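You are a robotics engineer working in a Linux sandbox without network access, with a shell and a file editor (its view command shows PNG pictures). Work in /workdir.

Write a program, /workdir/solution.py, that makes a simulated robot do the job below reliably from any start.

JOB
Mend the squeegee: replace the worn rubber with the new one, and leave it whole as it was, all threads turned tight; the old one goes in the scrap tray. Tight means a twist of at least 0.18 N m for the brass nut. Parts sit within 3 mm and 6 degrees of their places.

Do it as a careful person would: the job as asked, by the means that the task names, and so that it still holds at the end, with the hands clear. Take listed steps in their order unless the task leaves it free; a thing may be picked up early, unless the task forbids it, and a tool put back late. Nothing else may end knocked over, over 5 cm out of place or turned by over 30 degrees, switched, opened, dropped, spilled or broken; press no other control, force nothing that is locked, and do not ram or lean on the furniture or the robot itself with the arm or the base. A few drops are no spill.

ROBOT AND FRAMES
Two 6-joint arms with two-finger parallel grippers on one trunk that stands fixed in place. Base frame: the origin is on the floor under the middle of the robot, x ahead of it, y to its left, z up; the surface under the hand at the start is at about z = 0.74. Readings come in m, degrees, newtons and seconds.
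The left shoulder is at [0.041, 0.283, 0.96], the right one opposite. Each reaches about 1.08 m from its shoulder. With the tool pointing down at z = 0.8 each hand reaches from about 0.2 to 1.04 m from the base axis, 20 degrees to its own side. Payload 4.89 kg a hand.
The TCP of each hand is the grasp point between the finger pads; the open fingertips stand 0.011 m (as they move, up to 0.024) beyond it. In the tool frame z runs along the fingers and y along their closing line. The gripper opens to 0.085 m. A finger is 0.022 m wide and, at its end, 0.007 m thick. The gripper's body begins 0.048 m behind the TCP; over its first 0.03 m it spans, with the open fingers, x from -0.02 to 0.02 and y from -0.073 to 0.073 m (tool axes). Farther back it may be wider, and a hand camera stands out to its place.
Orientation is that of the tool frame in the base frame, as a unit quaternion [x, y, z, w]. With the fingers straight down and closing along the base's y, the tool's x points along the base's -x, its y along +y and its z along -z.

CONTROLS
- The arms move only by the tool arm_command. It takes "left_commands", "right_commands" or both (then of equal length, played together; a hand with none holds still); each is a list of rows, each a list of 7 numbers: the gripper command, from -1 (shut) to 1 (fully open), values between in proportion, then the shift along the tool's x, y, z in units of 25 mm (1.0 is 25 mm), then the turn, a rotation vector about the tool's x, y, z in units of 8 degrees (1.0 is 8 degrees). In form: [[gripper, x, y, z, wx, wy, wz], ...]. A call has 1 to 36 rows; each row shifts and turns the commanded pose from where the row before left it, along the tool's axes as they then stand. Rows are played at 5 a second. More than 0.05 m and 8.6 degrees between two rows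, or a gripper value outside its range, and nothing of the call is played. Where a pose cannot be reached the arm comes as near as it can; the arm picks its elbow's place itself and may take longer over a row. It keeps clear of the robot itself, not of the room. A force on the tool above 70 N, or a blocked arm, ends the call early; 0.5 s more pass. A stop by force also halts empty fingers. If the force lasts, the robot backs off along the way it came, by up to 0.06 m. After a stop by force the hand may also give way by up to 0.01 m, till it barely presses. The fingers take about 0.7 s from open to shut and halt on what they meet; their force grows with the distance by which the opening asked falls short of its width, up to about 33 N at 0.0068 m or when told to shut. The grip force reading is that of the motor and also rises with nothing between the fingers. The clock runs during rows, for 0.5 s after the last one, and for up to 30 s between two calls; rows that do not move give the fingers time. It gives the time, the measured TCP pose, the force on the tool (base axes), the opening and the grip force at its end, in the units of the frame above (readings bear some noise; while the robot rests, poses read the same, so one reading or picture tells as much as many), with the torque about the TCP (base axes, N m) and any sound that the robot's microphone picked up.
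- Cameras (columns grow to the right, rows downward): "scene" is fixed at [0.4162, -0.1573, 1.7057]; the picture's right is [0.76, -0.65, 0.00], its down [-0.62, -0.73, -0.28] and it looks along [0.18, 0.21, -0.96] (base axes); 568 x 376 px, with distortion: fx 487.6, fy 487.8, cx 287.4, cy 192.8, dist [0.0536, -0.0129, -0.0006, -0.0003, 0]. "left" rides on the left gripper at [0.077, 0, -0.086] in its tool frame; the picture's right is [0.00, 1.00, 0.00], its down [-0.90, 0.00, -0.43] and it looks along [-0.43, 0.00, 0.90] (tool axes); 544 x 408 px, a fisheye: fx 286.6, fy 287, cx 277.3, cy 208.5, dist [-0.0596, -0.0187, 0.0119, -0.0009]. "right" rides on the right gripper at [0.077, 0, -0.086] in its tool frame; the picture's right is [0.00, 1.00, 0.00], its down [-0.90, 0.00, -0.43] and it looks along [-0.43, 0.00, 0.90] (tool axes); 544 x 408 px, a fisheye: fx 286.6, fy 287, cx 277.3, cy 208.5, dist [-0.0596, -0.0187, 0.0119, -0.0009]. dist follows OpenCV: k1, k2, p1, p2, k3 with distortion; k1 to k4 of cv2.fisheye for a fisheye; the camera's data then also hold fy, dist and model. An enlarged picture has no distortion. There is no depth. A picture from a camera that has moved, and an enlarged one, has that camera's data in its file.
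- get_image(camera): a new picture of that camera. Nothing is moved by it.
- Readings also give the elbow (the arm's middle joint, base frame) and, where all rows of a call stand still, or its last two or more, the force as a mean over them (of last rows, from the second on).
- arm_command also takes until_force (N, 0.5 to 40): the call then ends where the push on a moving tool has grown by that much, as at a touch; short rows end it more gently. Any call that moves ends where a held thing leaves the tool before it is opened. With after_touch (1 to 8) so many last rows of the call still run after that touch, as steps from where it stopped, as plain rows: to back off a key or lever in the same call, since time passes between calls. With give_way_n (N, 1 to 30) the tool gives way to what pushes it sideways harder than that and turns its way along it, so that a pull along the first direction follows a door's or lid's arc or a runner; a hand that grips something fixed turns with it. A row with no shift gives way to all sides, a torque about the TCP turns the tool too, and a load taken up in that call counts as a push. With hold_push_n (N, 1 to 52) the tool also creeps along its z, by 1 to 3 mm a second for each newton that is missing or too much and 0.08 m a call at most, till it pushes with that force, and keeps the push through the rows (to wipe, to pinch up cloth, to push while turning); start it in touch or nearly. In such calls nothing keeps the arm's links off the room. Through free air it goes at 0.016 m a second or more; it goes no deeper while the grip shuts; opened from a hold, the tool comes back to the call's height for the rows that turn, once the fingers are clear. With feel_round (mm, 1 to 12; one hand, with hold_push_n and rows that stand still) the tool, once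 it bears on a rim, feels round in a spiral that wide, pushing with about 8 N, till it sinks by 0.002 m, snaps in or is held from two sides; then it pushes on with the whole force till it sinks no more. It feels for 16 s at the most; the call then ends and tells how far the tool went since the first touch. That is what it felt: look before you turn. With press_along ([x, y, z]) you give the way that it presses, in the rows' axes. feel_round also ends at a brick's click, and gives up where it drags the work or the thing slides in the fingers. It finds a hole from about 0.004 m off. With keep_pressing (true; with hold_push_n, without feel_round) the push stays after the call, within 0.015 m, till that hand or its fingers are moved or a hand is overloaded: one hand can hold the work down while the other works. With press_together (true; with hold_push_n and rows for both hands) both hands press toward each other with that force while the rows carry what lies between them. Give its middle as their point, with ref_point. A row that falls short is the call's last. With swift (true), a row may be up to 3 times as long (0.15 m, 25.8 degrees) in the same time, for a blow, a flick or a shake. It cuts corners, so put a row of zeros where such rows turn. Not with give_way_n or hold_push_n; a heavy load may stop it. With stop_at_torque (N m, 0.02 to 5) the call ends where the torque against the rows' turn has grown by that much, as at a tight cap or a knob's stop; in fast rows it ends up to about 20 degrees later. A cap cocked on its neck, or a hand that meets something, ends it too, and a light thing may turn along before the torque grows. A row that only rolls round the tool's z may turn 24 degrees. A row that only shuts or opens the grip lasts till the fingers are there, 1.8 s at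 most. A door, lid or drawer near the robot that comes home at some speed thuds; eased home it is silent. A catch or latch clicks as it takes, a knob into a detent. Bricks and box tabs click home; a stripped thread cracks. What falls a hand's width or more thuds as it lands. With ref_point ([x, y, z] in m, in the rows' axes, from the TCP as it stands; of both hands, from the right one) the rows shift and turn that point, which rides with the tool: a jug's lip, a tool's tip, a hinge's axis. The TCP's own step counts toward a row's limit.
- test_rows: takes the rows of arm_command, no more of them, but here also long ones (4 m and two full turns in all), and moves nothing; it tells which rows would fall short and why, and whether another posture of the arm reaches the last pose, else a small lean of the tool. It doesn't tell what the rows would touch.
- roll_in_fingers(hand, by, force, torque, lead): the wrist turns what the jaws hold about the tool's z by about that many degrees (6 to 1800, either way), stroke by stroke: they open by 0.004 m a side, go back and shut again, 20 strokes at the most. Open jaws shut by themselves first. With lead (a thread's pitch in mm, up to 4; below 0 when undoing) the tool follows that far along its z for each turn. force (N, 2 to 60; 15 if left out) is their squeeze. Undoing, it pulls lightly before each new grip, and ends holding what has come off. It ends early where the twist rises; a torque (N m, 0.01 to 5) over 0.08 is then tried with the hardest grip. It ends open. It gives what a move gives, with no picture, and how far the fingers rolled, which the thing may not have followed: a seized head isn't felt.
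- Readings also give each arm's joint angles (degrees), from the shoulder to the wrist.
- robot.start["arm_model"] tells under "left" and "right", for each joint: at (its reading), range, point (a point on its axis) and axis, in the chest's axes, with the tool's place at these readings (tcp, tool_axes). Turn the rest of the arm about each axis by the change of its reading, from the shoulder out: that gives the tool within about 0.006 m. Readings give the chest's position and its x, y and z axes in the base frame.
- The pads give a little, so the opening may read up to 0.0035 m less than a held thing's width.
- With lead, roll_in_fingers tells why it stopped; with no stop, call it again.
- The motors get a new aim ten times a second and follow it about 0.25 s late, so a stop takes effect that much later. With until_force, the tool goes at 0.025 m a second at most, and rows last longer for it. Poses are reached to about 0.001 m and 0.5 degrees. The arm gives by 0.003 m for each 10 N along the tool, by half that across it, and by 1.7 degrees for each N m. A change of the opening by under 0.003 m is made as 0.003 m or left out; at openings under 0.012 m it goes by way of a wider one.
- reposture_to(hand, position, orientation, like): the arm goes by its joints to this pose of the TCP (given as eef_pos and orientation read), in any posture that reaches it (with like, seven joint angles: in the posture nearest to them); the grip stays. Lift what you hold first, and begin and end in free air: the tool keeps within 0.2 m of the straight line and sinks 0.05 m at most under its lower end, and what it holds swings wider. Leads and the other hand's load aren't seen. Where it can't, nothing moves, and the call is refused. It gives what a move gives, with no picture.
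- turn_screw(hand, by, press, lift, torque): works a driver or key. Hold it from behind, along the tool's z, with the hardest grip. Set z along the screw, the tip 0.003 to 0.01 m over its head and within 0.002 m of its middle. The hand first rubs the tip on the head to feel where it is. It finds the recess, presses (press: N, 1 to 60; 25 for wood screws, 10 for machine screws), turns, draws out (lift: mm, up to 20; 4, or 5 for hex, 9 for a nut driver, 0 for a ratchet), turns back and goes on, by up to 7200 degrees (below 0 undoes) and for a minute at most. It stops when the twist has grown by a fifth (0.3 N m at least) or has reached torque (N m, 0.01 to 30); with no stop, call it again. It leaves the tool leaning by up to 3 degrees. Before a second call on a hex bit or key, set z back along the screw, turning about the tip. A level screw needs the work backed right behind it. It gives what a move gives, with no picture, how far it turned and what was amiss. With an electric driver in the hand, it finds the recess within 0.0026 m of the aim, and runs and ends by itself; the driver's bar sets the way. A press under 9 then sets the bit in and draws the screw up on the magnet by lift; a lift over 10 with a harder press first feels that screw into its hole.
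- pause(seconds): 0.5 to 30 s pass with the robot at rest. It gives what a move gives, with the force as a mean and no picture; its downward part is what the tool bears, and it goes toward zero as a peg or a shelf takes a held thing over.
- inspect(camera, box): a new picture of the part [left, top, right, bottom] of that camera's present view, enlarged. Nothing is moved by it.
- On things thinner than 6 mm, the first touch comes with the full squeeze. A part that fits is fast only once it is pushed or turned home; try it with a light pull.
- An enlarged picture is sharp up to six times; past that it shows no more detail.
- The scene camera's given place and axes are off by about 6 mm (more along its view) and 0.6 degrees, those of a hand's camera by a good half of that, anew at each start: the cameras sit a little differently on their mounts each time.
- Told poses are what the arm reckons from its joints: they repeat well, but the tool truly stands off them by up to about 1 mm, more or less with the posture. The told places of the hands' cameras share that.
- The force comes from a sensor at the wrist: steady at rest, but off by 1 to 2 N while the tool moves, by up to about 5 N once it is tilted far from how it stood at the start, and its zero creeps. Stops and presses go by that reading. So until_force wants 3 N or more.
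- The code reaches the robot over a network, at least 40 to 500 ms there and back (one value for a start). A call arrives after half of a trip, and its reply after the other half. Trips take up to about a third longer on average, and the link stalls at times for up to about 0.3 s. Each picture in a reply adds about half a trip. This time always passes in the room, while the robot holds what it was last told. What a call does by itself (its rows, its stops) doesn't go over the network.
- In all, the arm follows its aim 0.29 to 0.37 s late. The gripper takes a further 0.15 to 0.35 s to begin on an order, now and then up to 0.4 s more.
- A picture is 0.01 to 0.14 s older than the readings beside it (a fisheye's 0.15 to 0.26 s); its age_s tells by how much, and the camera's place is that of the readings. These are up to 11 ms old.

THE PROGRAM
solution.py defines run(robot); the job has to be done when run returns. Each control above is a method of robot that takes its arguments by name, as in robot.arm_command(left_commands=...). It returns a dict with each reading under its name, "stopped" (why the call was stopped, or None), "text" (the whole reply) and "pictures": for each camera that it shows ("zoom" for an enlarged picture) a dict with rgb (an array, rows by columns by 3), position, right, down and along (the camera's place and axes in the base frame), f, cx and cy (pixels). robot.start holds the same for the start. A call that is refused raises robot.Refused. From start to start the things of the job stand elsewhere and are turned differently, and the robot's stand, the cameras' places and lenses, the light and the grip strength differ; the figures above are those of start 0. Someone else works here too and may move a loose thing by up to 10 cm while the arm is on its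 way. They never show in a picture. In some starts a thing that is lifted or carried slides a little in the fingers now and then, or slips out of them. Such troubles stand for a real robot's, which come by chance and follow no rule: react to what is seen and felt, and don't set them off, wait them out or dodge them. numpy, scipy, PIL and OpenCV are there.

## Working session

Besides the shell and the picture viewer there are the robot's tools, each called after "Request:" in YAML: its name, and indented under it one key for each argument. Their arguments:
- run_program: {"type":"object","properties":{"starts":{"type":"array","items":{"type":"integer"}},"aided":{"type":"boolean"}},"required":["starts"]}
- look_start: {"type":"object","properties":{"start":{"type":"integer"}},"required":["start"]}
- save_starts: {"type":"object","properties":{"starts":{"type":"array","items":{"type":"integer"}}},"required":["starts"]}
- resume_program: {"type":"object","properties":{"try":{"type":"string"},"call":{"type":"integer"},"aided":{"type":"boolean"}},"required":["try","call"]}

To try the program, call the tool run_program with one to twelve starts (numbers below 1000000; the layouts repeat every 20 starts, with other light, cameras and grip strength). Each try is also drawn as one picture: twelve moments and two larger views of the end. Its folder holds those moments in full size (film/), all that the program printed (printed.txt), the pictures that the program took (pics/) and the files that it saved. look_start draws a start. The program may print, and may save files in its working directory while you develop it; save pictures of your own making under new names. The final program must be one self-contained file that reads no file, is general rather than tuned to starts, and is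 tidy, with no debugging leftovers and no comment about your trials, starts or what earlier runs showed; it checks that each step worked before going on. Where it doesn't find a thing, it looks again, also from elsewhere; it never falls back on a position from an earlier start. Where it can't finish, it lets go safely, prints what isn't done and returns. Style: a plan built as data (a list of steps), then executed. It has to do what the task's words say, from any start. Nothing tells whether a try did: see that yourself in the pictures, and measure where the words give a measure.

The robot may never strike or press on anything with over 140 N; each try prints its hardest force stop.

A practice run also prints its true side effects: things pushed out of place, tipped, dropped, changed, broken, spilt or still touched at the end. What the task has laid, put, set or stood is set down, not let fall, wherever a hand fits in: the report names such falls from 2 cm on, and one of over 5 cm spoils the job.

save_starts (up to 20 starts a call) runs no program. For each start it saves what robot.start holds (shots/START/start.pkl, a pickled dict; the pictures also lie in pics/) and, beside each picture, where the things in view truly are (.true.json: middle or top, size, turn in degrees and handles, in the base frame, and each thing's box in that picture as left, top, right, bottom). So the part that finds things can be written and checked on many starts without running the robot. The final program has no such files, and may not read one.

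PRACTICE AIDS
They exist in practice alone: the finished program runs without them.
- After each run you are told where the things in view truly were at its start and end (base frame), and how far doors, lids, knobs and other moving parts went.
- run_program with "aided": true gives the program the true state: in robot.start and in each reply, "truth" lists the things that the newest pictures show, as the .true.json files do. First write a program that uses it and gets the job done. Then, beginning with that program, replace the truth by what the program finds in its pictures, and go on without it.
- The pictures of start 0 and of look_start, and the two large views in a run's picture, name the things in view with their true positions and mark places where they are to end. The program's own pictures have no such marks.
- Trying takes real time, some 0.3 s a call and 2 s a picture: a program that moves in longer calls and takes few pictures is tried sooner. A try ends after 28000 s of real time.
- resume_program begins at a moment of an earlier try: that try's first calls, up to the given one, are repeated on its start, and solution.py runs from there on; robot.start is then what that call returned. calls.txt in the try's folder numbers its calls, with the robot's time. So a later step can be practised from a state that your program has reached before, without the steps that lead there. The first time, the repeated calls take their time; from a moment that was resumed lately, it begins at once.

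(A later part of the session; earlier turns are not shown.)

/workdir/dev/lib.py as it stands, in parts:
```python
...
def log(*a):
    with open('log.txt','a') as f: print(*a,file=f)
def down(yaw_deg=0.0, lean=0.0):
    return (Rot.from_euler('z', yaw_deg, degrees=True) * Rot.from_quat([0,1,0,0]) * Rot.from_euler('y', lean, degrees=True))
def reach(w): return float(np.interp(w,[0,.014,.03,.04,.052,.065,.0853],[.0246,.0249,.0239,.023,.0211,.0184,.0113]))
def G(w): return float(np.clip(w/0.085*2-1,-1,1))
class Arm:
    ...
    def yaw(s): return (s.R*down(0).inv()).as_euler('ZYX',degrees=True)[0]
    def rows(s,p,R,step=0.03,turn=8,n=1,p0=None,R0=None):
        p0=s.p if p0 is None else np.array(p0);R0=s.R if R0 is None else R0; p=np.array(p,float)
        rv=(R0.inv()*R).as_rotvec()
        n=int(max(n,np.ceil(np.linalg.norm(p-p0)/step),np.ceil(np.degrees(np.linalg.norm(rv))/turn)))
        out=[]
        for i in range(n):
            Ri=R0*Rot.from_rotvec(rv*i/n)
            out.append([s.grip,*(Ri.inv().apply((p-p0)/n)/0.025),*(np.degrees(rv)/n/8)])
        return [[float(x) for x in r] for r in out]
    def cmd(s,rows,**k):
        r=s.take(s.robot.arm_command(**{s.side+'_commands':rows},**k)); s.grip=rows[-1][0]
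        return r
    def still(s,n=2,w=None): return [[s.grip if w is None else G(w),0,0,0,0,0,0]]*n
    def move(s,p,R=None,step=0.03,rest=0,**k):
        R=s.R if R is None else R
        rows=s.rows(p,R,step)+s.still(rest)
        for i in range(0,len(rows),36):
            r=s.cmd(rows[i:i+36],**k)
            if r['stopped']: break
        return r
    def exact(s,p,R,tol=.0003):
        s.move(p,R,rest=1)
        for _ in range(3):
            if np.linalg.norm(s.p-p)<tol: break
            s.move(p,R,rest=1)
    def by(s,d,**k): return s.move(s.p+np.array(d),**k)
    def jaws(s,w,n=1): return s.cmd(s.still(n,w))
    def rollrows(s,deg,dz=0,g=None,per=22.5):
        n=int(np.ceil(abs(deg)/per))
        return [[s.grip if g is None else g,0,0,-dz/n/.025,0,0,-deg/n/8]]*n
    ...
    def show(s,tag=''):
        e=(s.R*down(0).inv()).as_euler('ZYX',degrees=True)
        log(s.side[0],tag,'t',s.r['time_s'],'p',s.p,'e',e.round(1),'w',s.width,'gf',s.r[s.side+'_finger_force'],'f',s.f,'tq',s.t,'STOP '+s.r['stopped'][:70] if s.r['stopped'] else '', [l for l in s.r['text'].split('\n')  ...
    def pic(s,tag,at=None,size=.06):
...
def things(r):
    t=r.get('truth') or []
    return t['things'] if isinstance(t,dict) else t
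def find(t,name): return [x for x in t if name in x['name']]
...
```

```bash
cd /workdir; d=$(ls -d runs/* | tail -1); echo $d; tail -n +13 $d/log.txt | sed 's/stopped in row//; s/(right hand): the force on.*//; s/squeegee //' | grep -v "turn t.*\] *$" | cut -c1-190
```

```text
runs/009_start14
l in t 360.4 p [0.6343 0.0323 0.7879] e [-89.9  -3.7  -0.2] w 0.02 gf 0.4 f [0.5 3.  0.9] tq [-0.03 -0.03  0.04]  
r in t 360.4 p [ 0.6344 -0.2121  0.7889] e [90.1 -3.6  0.2] w 0.02 gf 0.1 f [-0.4 -3.9  0.4] tq [-0.02  0.04  0.01]  
l in t 361.9 p [0.6341 0.0323 0.7879] e [-89.9  -3.5  -0.2] w 0.02 gf 0.2 f [0.6 5.2 0.3] tq [-0.01 -0.05  0.05]  
r in t 361.9 p [ 0.6345 -0.212   0.789 ] e [90.1 -3.4  0.2] w 0.02 gf 0.0 f [-0.2 -6.4  0.2] tq [-0.1   0.05  0.04]  
l in t 363.5 p [0.6341 0.0322 0.788 ] e [-89.9  -3.4  -0.2] w 0.02 gf 0.2 f [-0.2  7.2  0.8] tq [ 0.09 -0.04  0.04]  
r in t 363.5 p [ 0.6345 -0.212   0.789 ] e [90.1 -3.4  0.2] w 0.02 gf 0.0 f [ 0.1 -6.6  0.3] tq [-0.1   0.07  0.04]  
l in t 365.1 p [0.6343 0.0321 0.788 ] e [-89.9  -3.2  -0.3] w 0.02 gf 0.2 f [-1.5  9.9  1.2] tq [ 0.14 -0.07  0.02]  
r in t 365.1 p [ 0.6344 -0.2119  0.789 ] e [90.1 -3.3  0.2] w 0.02 gf 0.1 f [ 0.4 -9.1 -0.2] tq [-0.15  0.05  0.02]  
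l in t 366.6 p [0.6343 0.0319 0.788 ] e [-89.8  -3.   -0.2] w 0.02 gf 0.4 f [-0.7 13.2  1.4] tq [ 0.23 -0.04  0.03]  
r in t 366.6 p [ 0.6344 -0.2119  0.7888] e [90.1 -3.   0.2] w 0.02 gf 0.0 f [ -0.8 -12.9   0.6] tq [-0.2   0.03  0.05]  
l lift t 370.6 p [0.6341 0.0323 0.823 ] e [-89.9  -3.2  -0.2] w 0.02 gf 0.4 f [-0.2 10.  -1.5] tq [ 0.13 -0.05  0.02]  
r lift t 370.6 p [ 0.6346 -0.2117  0.824 ] e [90.1 -3.2  0.3] w 0.02 gf 0.1 f [ 0.2 -9.  -1.7] tq [-0.27  0.06  0.03]  
    [('clamp bar', [0.63, -0.09, 0.809], -90.0, 0), ('worn rubber', [0.64, -0.09, 0.799], -90.0, 0), ('handle', [0.606, -0.09, 0.77], -90.0, 0)]
l fw t 373.6 p [0.7038 0.0323 0.8227] e [-89.9  -3.2  -0.2] w 0.02 gf 0.4 f [-0.4  9.4 -1.4] tq [ 0.16 -0.08  0.02]  
r fw t 373.6 p [ 0.7038 -0.212   0.824 ] e [90.1 -3.2  0.3] w 0.02 gf 0.0 f [ 0.1 -8.7 -1.2] tq [-0.24  0.02  0.03]  
l dn t 375.7 p [0.7039 0.0327 0.7866] e [-89.9  -3.1  -0.3] w 0.02 gf 0.8 f [ 0.1 11.3 -1.8] tq [ 0.16 -0.01  0.03]  
r dn t 375.7 p [ 0.704  -0.2117  0.7884] e [90.1 -3.1  0.2] w 0.02 gf 0.0 f [  0.1 -10.6  -0.6] tq [-0.26  0.03  0.06]  
l set t 378.5 p [0.7043 0.032  0.7801] e [-89.9  -2.9  -0.3] w 0.02 gf 0.0 f [0.4 1.3 0.6] tq [-0.02 -0.01  0.03] STOP  11 (left hand): the force on the tool changed by as muc 
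r set t 378.5 p [ 0.7039 -0.212   0.781 ] e [90.  -2.9  0.2] w 0.02 gf 0.1 f [0.4 0.  0.8] tq [-0.08  0.04  0.  ] STOP  11 (left hand): the force on the tool changed by as muc 
    [('clamp bar', [0.7, -0.09, 0.766], -90.0, 0), ('worn rubber', [0.71, -0.09, 0.756], -90.0, 0), ('handle', [0.606, -0.09, 0.77], -90.0, 0)]
l out t 380.3 p [0.7042 0.0393 0.7802] e [-89.9  -3.   -0.2] w 0.02 gf 0.0 f [ 0.4  0.2 -0.1] tq [-0.02  0.04  0.03]  
r out t 380.3 p [ 0.7037 -0.2201  0.7812] e [90.  -3.   0.2] w 0.02 gf 0.1 f [0.4 0.5 0.1] tq [-0.06  0.08  0.01]  
    [('clamp bar', [0.7, -0.09, 0.766], -90.0, 0), ('worn rubber', [0.71, -0.09, 0.756], -90.0, 0), ('handle', [0.606, -0.09, 0.77], -90.0, 0)]
r grip t 396.6 p [ 0.6303 -0.3047  0.7843] e [ 0.3  0.1 -0.1] w 0.0499 gf 40.1 f [-0.1 -0.4  0.1] tq [0.05 0.01 0.01]  
r up t 398.5 p [ 0.6306 -0.3048  0.8251] e [ 0.  -0.1 -0.1] w 0.0499 gf 40.7 f [ 0.1 -0.2 -1.4] tq [ 0.04  0.04 -0.02]  
r over t 404.3 p [ 0.6404 -0.0899  0.818 ] e [-90.   0.   0.] w 0.0499 gf 40.8 f [ 0.7 -0.5 -0.9] tq [ 0.09  0.11 -0.02]  
    [('new rubber', [0.641, -0.091, 0.798], -90.0, 0), ('clamp bar', [0.7, -0.09, 0.766], -90.0, 0), ('worn rubber', [0.71, -0.09, 0.756], -90.0, 0), ('handle', [0.606, -0.09, 0.77], -90.0, 
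r on t 406.6 p [ 0.6405 -0.0895  0.8116] e [-89.8   0.2   0. ] w 0.0499 gf 39.9 f [-0.2 -0.3  0.8] tq [0.12 0.09 0.04] STOP  8 
    [('new rubber', [0.641, -0.09, 0.792], -90.0, 0), ('clamp bar', [0.7, -0.09, 0.766], -90.0, 0), ('worn rubber', [0.71, -0.09, 0.756], -90.0, 0), ('handle', [0.606, -0.09, 0.77], -90.0, 0
r open t 408.1 p [ 0.6405 -0.0895  0.8117] e [-89.8   0.2   0. ] w 0.0624 gf 0.0 f [0.3 0.  0.2] tq [0.   0.06 0.  ]  
    [('new rubber', [0.639, -0.09, 0.764], -90.0, 0), ('clamp bar', [0.7, -0.09, 0.766], -90.0, 0), ('worn rubber', [0.71, -0.09, 0.756], -90.0, 0), ('handle', [0.606, -0.09, 0.77], -90.0, 0
r press t 415.9 p [ 0.6304 -0.1272  0.793 ] e [-89.9   0.1  -0.1] w 0.0 gf 30.9 f [0.4 0.  0.3] tq [0.01 0.05 0.01] STOP  13 
r press t 422.9 p [ 0.6298 -0.0529  0.793 ] e [-89.8  -0.1   0.1] w 0.0 gf 29.1 f [ 0.4 -0.1  1.6] tq [0.04 0.08 0.01] STOP  14 
r grip t 433.3 p [ 0.6999 -0.0899  0.7886] e [-90.2  -0.1   0.2] w 0.0299 gf 40.9 f [-0.3  0.1  0.4] tq [-0.03  0.03  0.  ]  
r up t 435.1 p [ 0.6997 -0.0901  0.8258] e [-90.2  -0.1   0.2] w 0.0299 gf 40.4 f [ 0.5  0.  -2. ] tq [0.   0.07 0.01]  
r over t 440.2 p [ 0.6309 -0.0892  0.822 ] e [-90.2  -0.3  -0.2] w 0.0299 gf 41.2 f [ 0.5  0.1 -2. ] tq [0.   0.08 0.  ]  
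    [('new rubber', [0.639, -0.09, 0.764], -90.0, 0), ('clamp bar', [0.631, -0.089, 0.797], -90.0, 0), ('worn rubber', [0.71, -0.09, 0.756], -90.0, 0), ('handle', [0.606, -0.09, 0.77], -90.0
r on t 444.2 p [ 0.6308 -0.0895  0.8044] e [-90.2   0.2  -0.3] w 0.0299 gf 41.0 f [ 0.1 -0.2 -1.5] tq [0.02 0.03 0.  ] STOP  16 
    [('new rubber', [0.639, -0.09, 0.764], -90.0, 0), ('clamp bar', [0.631, -0.089, 0.779], -90.0, 2), ('worn rubber', [0.71, -0.09, 0.756], -90.0, 0), ('handle', [0.606, -0.09, 0.77], -90.0
r open t 445.6 p [ 0.6308 -0.0894  0.8046] e [-90.2  -0.2   0. ] w 0.0416 gf 0.1 f [0.5 0.  0.2] tq [0.   0.08 0.01]  
    [('new rubber', [0.639, -0.09, 0.764], -90.0, 0), ('clamp bar', [0.63, -0.089, 0.774], -90.0, 0), ('worn rubber', [0.71, -0.09, 0.756], -90.0, 0), ('handle', [0.606, -0.09, 0.77], -90.0,
r press t 452.2 p [ 0.6303 -0.1273  0.8031] e [-90.1  -0.   -0.2] w 0.0 gf 33.1 f [ 0.7 -0.1  1.3] tq [0.03 0.07 0.02] STOP  7 
r press t 457.8 p [ 0.6301 -0.0527  0.8031] e [-89.7   0.1   0.1] w 0.0 gf 32.7 f [0.3 0.1 1.2] tq [0.01 0.03 0.01] STOP  8 
r grip t 468.0 p [ 0.7094 -0.09    0.7777] e [-89.8   0.    0. ] w 0.0497 gf 39.7 f [-2.3 -1.7  9.6] tq [0.15 0.38 0.01]  
r up t 469.8 p [ 0.7092 -0.0902  0.8298] e [-89.8  -0.2   0.4] w 0.0497 gf 39.9 f [ 0.2  0.2 -1.5] tq [-0.03  0.03  0.  ]  
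r set t 474.9 p [0.6347 0.1485 0.8041] e [ 0.5  0.1 -0.3] w 0.0 gf 33.0 f [-1.8 -1.7  5.2] tq [0.08 0.14 0.02] STOP  3 
r open t 477.1 p [0.6346 0.1489 0.8067] e [0.6 0.2 0. ] w 0.0624 gf 1.6 f [-0.5 -0.1  6.5] tq [0.15 0.12 0.  ]  
    [('new rubber', [0.639, -0.09, 0.764], -90.0, 0), ('clamp bar', [0.629, -0.089, 0.774], -90.0, 0), ('worn rubber', [0.677, 0.083, 0.772], -49.0, 8), ('scrap tray', [0.616, 0.21, 0.766], 
r grip t 488.9 p [ 0.5211 -0.0899  0.7789] e [67.8  0.3  0.2] w 0.014 gf 40.6 f [0.4 0.2 0.6] tq [-0.02  0.03  0.02]  
r touch t 501.1 p [ 0.6298 -0.0896  0.812 ] e [130.   -0.1   0. ] w 0.014 gf 40.7 f [-0.8 -0.6  0.7] tq [-0.01  0.09  0.  ] STOP  10 
    [('brass nut', [0.63, -0.09, 0.795], 131.0, 0)]
r press t 502.7 p [ 0.6299 -0.0896  0.812 ] e [130.   -0.1   0. ] w 0.014 gf 40.4 f [-3.  -1.8  3.1] tq [-0.03  0.11  0.01]  
r first t 505.5 p [ 0.63   -0.0898  0.8115] e [-50.2  -0.2  -0.1] w 0.014 gf 41.3 f [ 0.2 -0.5  3.6] tq [0.04 0.09 0.04]  
    [('brass nut', [0.63, -0.09, 0.794], -49.0, 0)]
r turn t 595.0 p [ 0.63   -0.0895  0.8064] e [-49.7   0.   -0.3] w 0.014 gf 40.8 f [0.2 0.5 0.3] tq [ 0.01  0.07 -0.15] STOP  8 (right hand): the torque grew by the amount asked; th 
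    [('brass nut', [0.63, -0.09, 0.789], 129.0, 0)]
r tight t 596.4 p [ 0.63   -0.0894  0.8064] e [-54.3  -0.   -0.3] w 0.014 gf 40.9 f [ 0.5 -0.1 -0.3] tq [0.05 0.08 0.09]  
r tight t 597.8 p [ 0.63   -0.0894  0.8064] e [-59.3  -0.   -0.3] w 0.0135 gf 41.0 f [ 0.4 -0.2  0. ] tq [0.06 0.05 0.05]  
r tight t 599.1 p [ 0.6301 -0.0894  0.8064] e [-64.4  -0.   -0.3] w 0.0135 gf 41.1 f [ 0.5 -0.2  0.2] tq [0.04 0.05 0.  ]  
r tight t 600.4 p [ 0.6301 -0.0893  0.8064] e [-69.5   0.1  -0.3] w 0.0133 gf 40.6 f [ 0.3 -0.3  0.1] tq [0.1  0.01 0.02]  
r tight t 601.8 p [ 0.6301 -0.0894  0.8064] e [-73.9   0.   -0.2] w 0.0127 gf 40.8 f [-0.3 -1.1  0. ] tq [ 0.16 -0.05  0.14]  
r tight t 603.1 p [ 0.6301 -0.0895  0.8064] e [-79.1   0.   -0.2] w 0.0127 gf 40.2 f [ 0.2 -0.6  0.6] tq [-0.02  0.11  0.19]  
r tight t 604.4 p [ 0.6299 -0.0895  0.8064] e [-84.1   0.1  -0.2] w 0.0127 gf 41.0 f [-0.3 -0.7  0.1] tq [ 0.17 -0.02  0.22]  
r tight t 605.8 p [ 0.6297 -0.0895  0.8064] e [-88.9   0.2  -0.2] w 0.0133 gf 40.4 f [-1.2 -0.9  0. ] tq [0.28 0.08 0.18]  
r tight t 607.1 p [ 0.6295 -0.0896  0.8065] e [-93.8   0.1  -0.1] w 0.0133 gf 41.0 f [-1.4 -1.2  1.4] tq [-0.07  0.08  0.21]  
r tight t 608.5 p [ 0.6295 -0.0896  0.8064] e [-98.9  -0.1  -0.2] w 0.0133 gf 41.4 f [-2.8 -2.4  1.3] tq [0.27 0.17 0.32]  
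    [('brass nut', [0.629, -0.09, 0.789], 104.0, 0)]
r grip t 624.5 p [ 0.5218 -0.0161  0.78  ] e [67.6  0.2 -0.1] w 0.014 gf 40.7 f [ 0.3 -0.4  0.2] tq [ 0.06  0.08 -0.01]  
r touch t 635.2 p [ 0.6315 -0.0139  0.8162] e [60.1  0.1 -0.1] w 0.0135 gf 40.7 f [ 0.4 -0.3  0.1] tq [0.08 0.05 0.01] STOP  7 
    [('brass nut', [0.632, -0.013, 0.798], 69.0, 0)]
r press t 636.8 p [ 0.6315 -0.0139  0.8162] e [60.1  0.1 -0.1] w 0.0135 gf 40.6 f [ 0.  -0.6  2.4] tq [0.08 0.08 0.01]  
r first t 639.6 p [ 0.6309 -0.0145  0.8132] e [-119.9   -0.1   -0.3] w 0.0135 gf 40.8 f [-2.3  1.  -1.5] tq [ 0.06  0.04 -0.03]  
    [('brass nut', [0.63, -0.016, 0.795], -107.0, 0)]
r turn t 736.7 p [ 0.6306 -0.0146  0.8072] e [27.9  0.2  0.2] w 0.0133 gf 40.9 f [0.5 0.7 0. ] tq [ 0.06  0.08 -0.26] STOP  4 (right hand): the torque grew by the amount asked; th 
    [('brass nut', [0.63, -0.015, 0.789], -133.0, 0)]
r tight t 738.1 p [ 0.6307 -0.0148  0.8072] e [25.5  0.2  0.1] w 0.0127 gf 40.9 f [ 1.2 -1.5  1.3] tq [-0.17  0.21  0.18]  
r tight t 739.5 p [ 0.6306 -0.0147  0.8072] e [20.5  0.1  0.1] w 0.0127 gf 40.6 f [-0.1 -0.5 -0.2] tq [0.26 0.   0.26]  
r tight t 740.8 p [ 0.6305 -0.0147  0.8072] e [15.7  0.1  0.1] w 0.0133 gf 40.4 f [ 1.2 -0.3 -0.6] tq [ 0.16 -0.04  0.35]  
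    [('brass nut', [0.63, -0.015, 0.789], -142.0, 0)]
```

```bash
cd /workdir; cat > dev/pk.py <<'EOF'
import sys,pickle
from PIL import Image, ImageDraw
out,cols,d=sys.argv[1],int(sys.argv[2]),sys.argv[3]
ims=[]
for t in sys.argv[4:]:
    k='zoom' if t.endswith('+') else 'wide'
    p=pickle.load(open(f"{d}/{t.rstrip('+')}.pkl",'rb'))
    i=Image.fromarray(p[k]['rgb']); ImageDraw.Draw(i).text((3,3),t,fill=(255,255,0)); ims.append(i)
w=max(i.width for i in ims);h=max(i.height for i in ims)
M=Image.new('RGB',(w*cols,h*((len(ims)+cols-1)//cols)))
for k,i in enumerate(ims): M.paste(i,(k%cols*w,k//cols*h))
M.save(out)
EOF
python3 dev/pk.py v/a.png 3 runs/009_start14 new_held bar_held worn_before worn_held worn_over tray_done
python3 - <<'EOF'
import pickle
for t in 'liftedR new_before new_on bar_before bar_on worn_before worn_held worn_over tray_done'.split():
    p=pickle.load(open(f'/workdir/runs/009_start14/{t}.pkl','rb'))
    tr=p['truth']; tr=tr['things'] if isinstance(tr,dict) else tr
    print(t,p['w'],[(x['name'],x.get('centre'),x['yaw'],x.get('tilt')) for x in tr if x['name'] in('scrap tray','worn rubber')])
EOF
cat runs/009_start14/printed.txt | head
```

```text
liftedR 0.02 [('worn rubber', [0.64, -0.09, 0.799], -90.0, 0), ('scrap tray', [0.631, 0.15, 0.766], -90.0, 0)]
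new_before 0.0749 [('worn rubber', [0.71, -0.09, 0.756], -90.0, 0), ('scrap tray', [0.631, 0.15, 0.766], -90.0, 0)]
new_on 0.0624 [('worn rubber', [0.71, -0.09, 0.756], -90.0, 0), ('scrap tray', [0.631, 0.15, 0.766], -90.0, 0)]
bar_before 0.0497 [('worn rubber', [0.71, -0.09, 0.756], -90.0, 0), ('scrap tray', [0.631, 0.15, 0.766], -90.0, 0)]
bar_on 0.0416 [('worn rubber', [0.71, -0.09, 0.756], -90.0, 0), ('scrap tray', [0.631, 0.15, 0.766], -90.0, 0)]
worn_before 0.0749 [('worn rubber', [0.71, -0.09, 0.756], -90.0, 0), ('scrap tray', [0.631, 0.15, 0.766], -90.0, 0)]
worn_held 0.0497 [('worn rubber', [0.709, -0.091, 0.809], -90.0, 1), ('scrap tray', [0.631, 0.15, 0.766], -90.0, 0)]
worn_over 0.026 [('worn rubber', [0.678, 0.014, 0.776], -51.0, 12), ('scrap tray', [0.631, 0.15, 0.766], -90.0, 0)]
tray_done 0.0619 [('worn rubber', [0.677, 0.083, 0.772], -49.0, 8), ('scrap tray', [0.616, 0.21, 0.766], -77.0, 0)]
```

View /workdir/v/a.png

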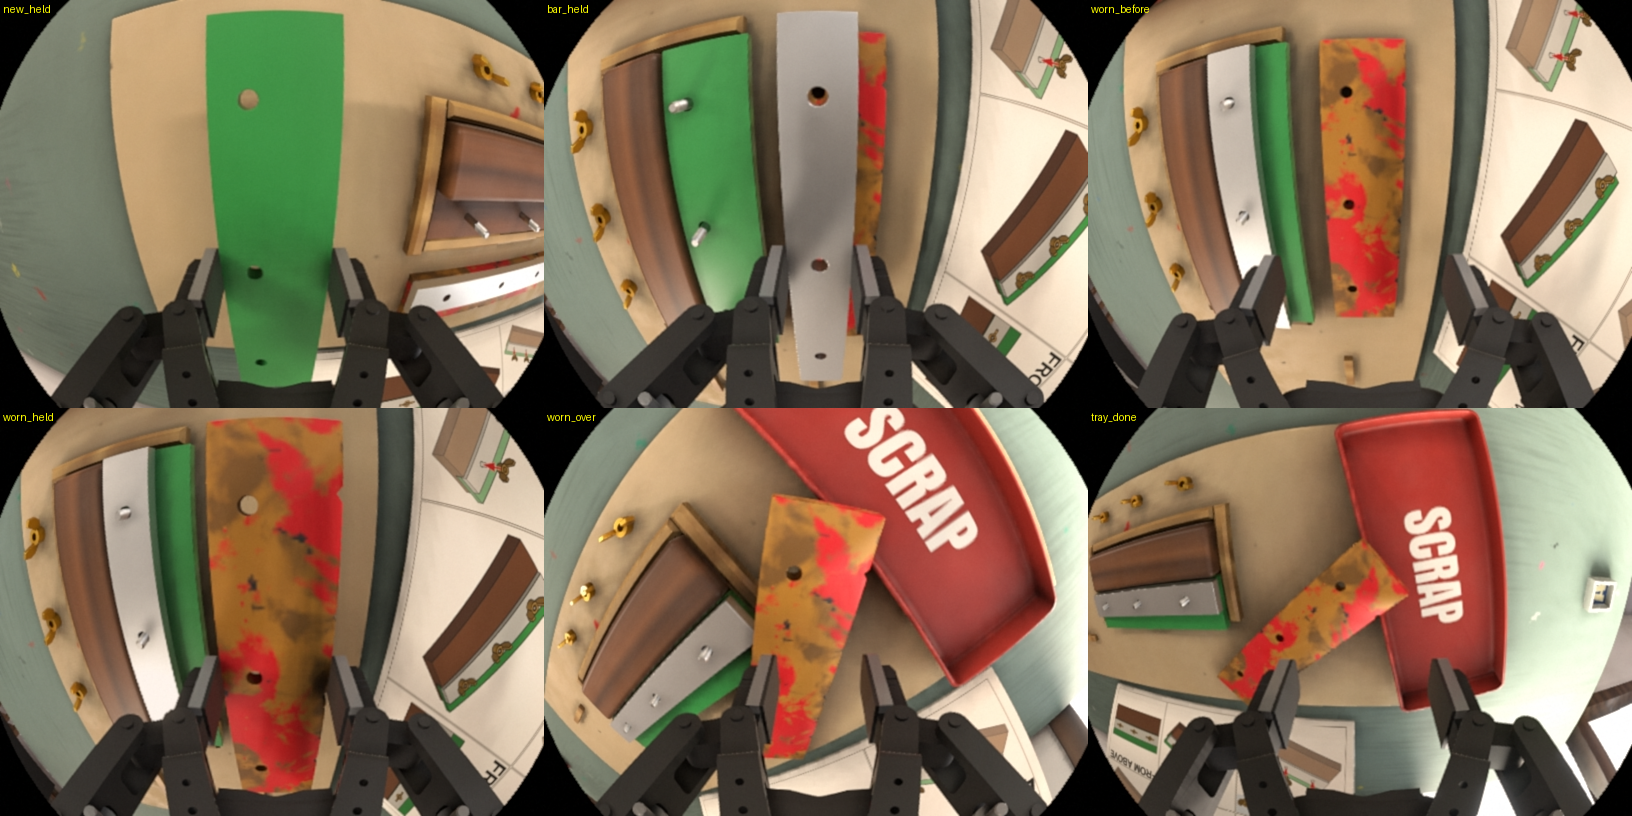

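```bash
cd /workdir; python3 - <<'EOF'
s=open('dev/lib.py').read()
a=s.index("    def rows(s,"); b=s.index("    def cmd(s,")
s=s[:a]+'''    def split(s,R):
        z=R.apply([0,0,1]); ax=np.cross([0,0,-1],z); n=np.linalg.norm(ax)
        tv=ax/n*np.arctan2(n,-z[2]) if n>1e-9 else np.zeros(3)
        y=(Rot.from_rotvec(-tv)*R*down(0).inv()).as_euler('ZYX',degrees=True)[0]
        return y,tv
    def rows(s,p,R,step=0.03,turn=8,n=1):
        p0=s.p;R0=s.R; p=np.array(p,float)
        y0,t0=s.split(R0); y1,t1=s.split(R)
        n=int(max(n,np.ceil(np.linalg.norm(p-p0)/step),np.ceil(np.hypot(y1-y0,np.degrees(np.linalg.norm(t1-t0)))/turn)))
        Rs=[Rot.from_rotvec(t0+(t1-t0)*i/n)*down(y0+(y1-y0)*i/n) for i in range(n+1)]
        out=[[s.grip,*(Rs[i].inv().apply((p-p0)/n)/0.025),*((Rs[i].inv()*Rs[i+1]).as_rotvec(degrees=True)/8)] for i in range(n)]
        return [[float(x) for x in r] for r in out]
'''+s[b:]
open('dev/lib.py','w').write(s)
EOF
cat > dev/e3.py <<'EOF'
def rel(a,t,name):
    xs=find(t,name)
    if not xs: log('   unseen',name); return
    x=min(xs,key=lambda x:np.linalg.norm(np.array(x['centre'])-a.p))
    log('   rel',name,(a.R.inv().apply(np.array(x['centre'])-a.p)*1000).round(1),'yaw',round((x['yaw']-a.yaw+90)%180-90,1),'tilt',x['tilt'],'at',x['centre'],'w',a.width,a.r['stopped'] or '')
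def run(robot):
    A={k:Arm(robot,k) for k in('left','right')}
    c=np.array(find(things(robot.start),'clamp bar')[0]['centre']); c[2]=0
    def park(a): a.move([a.p[0],a.p[1],max(a.p[2],.9)]); a.move([.5,c[1]*.5+(.42 if a.side=='left' else -.42),1.0],down(0),step=.04)
    a=A['right']; park(A['left'])
    a.move(c+[0,0,.96],down(0),rest=2,step=.04); a.pic(f'right_survey')
    for i,(yaw,z,dx) in enumerate([(0,.85,.02),(90,.87,0),(0,.87,-.04),(-90,.85,0)]):
        a.move(c+[dx,0,z],down(yaw),rest=2); a.pic(f'right_cal{i}',c+[0,0,.789],.07)
    n=c+[0,-.075,0]; z=.779+.0025+reach(.014)
    a.grip=G(.044); a.exact(n+[0,0,.84],down(-90)); a.pic(f'nut_on',n+[0,0,.789])
    a.exact(n+[0,0,z],down(-90))
    for i in range(13):
        rows=a.rows(n+[0,0,z+min(i,12)*.0005],down(-90))+a.still(1,0)+a.rollrows(180,.0005*(i<12),-1)
        a.cmd(rows+(a.still(1,.044)+a.rollrows(-180,0,G(.044)) if i<12 else []))
    a.by([0,0,.003],rest=3); a.show('pull')
    if a.f[2]>-1.5:
        a.move(n+[0,0,.83],down(90),rest=2); rel(a,a.pic('nut_held',a.p-[0,0,.017]),'nut')
        q=n+[-.108,0,0]
        for j in range(5):
            a.move((n if j%2 else q)+[0,0,.83],down(90-20*(j%2)),rest=2,step=.02); st=a.r['stopped']; rel(a,a.pic(f'nut_c{j}',a.p-[0,0,.017]),'nut')
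            if st: break
        if not st:
            a.move(q+[0,0,.786],down(90)); a.move(q+[0,0,.770],down(90),step=.001,until_force=3); a.jaws(.03)
        a.move([*a.p[:2],.85],down(90),rest=2); rel(a,a.pic('nut_parked',[*a.p[:2],.762]),'nut')
    else: a.jaws(.044); a.by([0,0,.05])
    for rep in range(2):
        a.grip=G(.07); a.move(c+[0,-.2,.92],down(0),rest=2); t=a.pic(f'new_far{rep}'); x=find(t,'new rubber')[0]; log('new',x['centre'],x['yaw'],x['tilt'])
        for j in range(2):
            q=np.array(x['centre']); yaw=(x['yaw']+90)%180-90
            a.move([*q[:2],.85],down(yaw),rest=2); t=a.pic(f'new_near{rep}{j}'); x=find(t,'new rubber')[0]; log('new',x['centre'],x['yaw'],x['tilt'])
            if np.linalg.norm(x['centre']-q)<.002: break
        if x['tilt']>3: break
        a.exact(q+[0,0,-.0015+reach(.052)],down(yaw)); a.show('down'); a.jaws(0); a.show('grip'); rel(a,a.pic(f'new_grip{rep}'),'new')
        if a.width<.04: a.jaws(.07); a.by([0,0,.05]); continue
        a.move([*q[:2],.825],down(yaw),rest=2); st=a.r['stopped']; rel(a,a.pic(f'new_up{rep}'),'new')
        for j in range(4):
            if st: break
            a.move([*q[:2],.825] if j%2 else c+[.01,0,.83],down(yaw if j%2 else -90),rest=2,step=.02); st=a.r['stopped']; rel(a,a.pic(f'new_c{rep}{j}'),'new')
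        if not st:
            a.move(q+[0,0,.027],down(yaw)); a.by([0,0,-.015],step=.001,until_force=3); a.jaws(.07)
        a.move([*a.p[:2],.87],rest=2); a.grip=G(.07); rel(a,a.pic(f'new_end{rep}'),'new')
EOF
cat dev/lib.py dev/e3.py > solution.py
```

```text
(no output)
```

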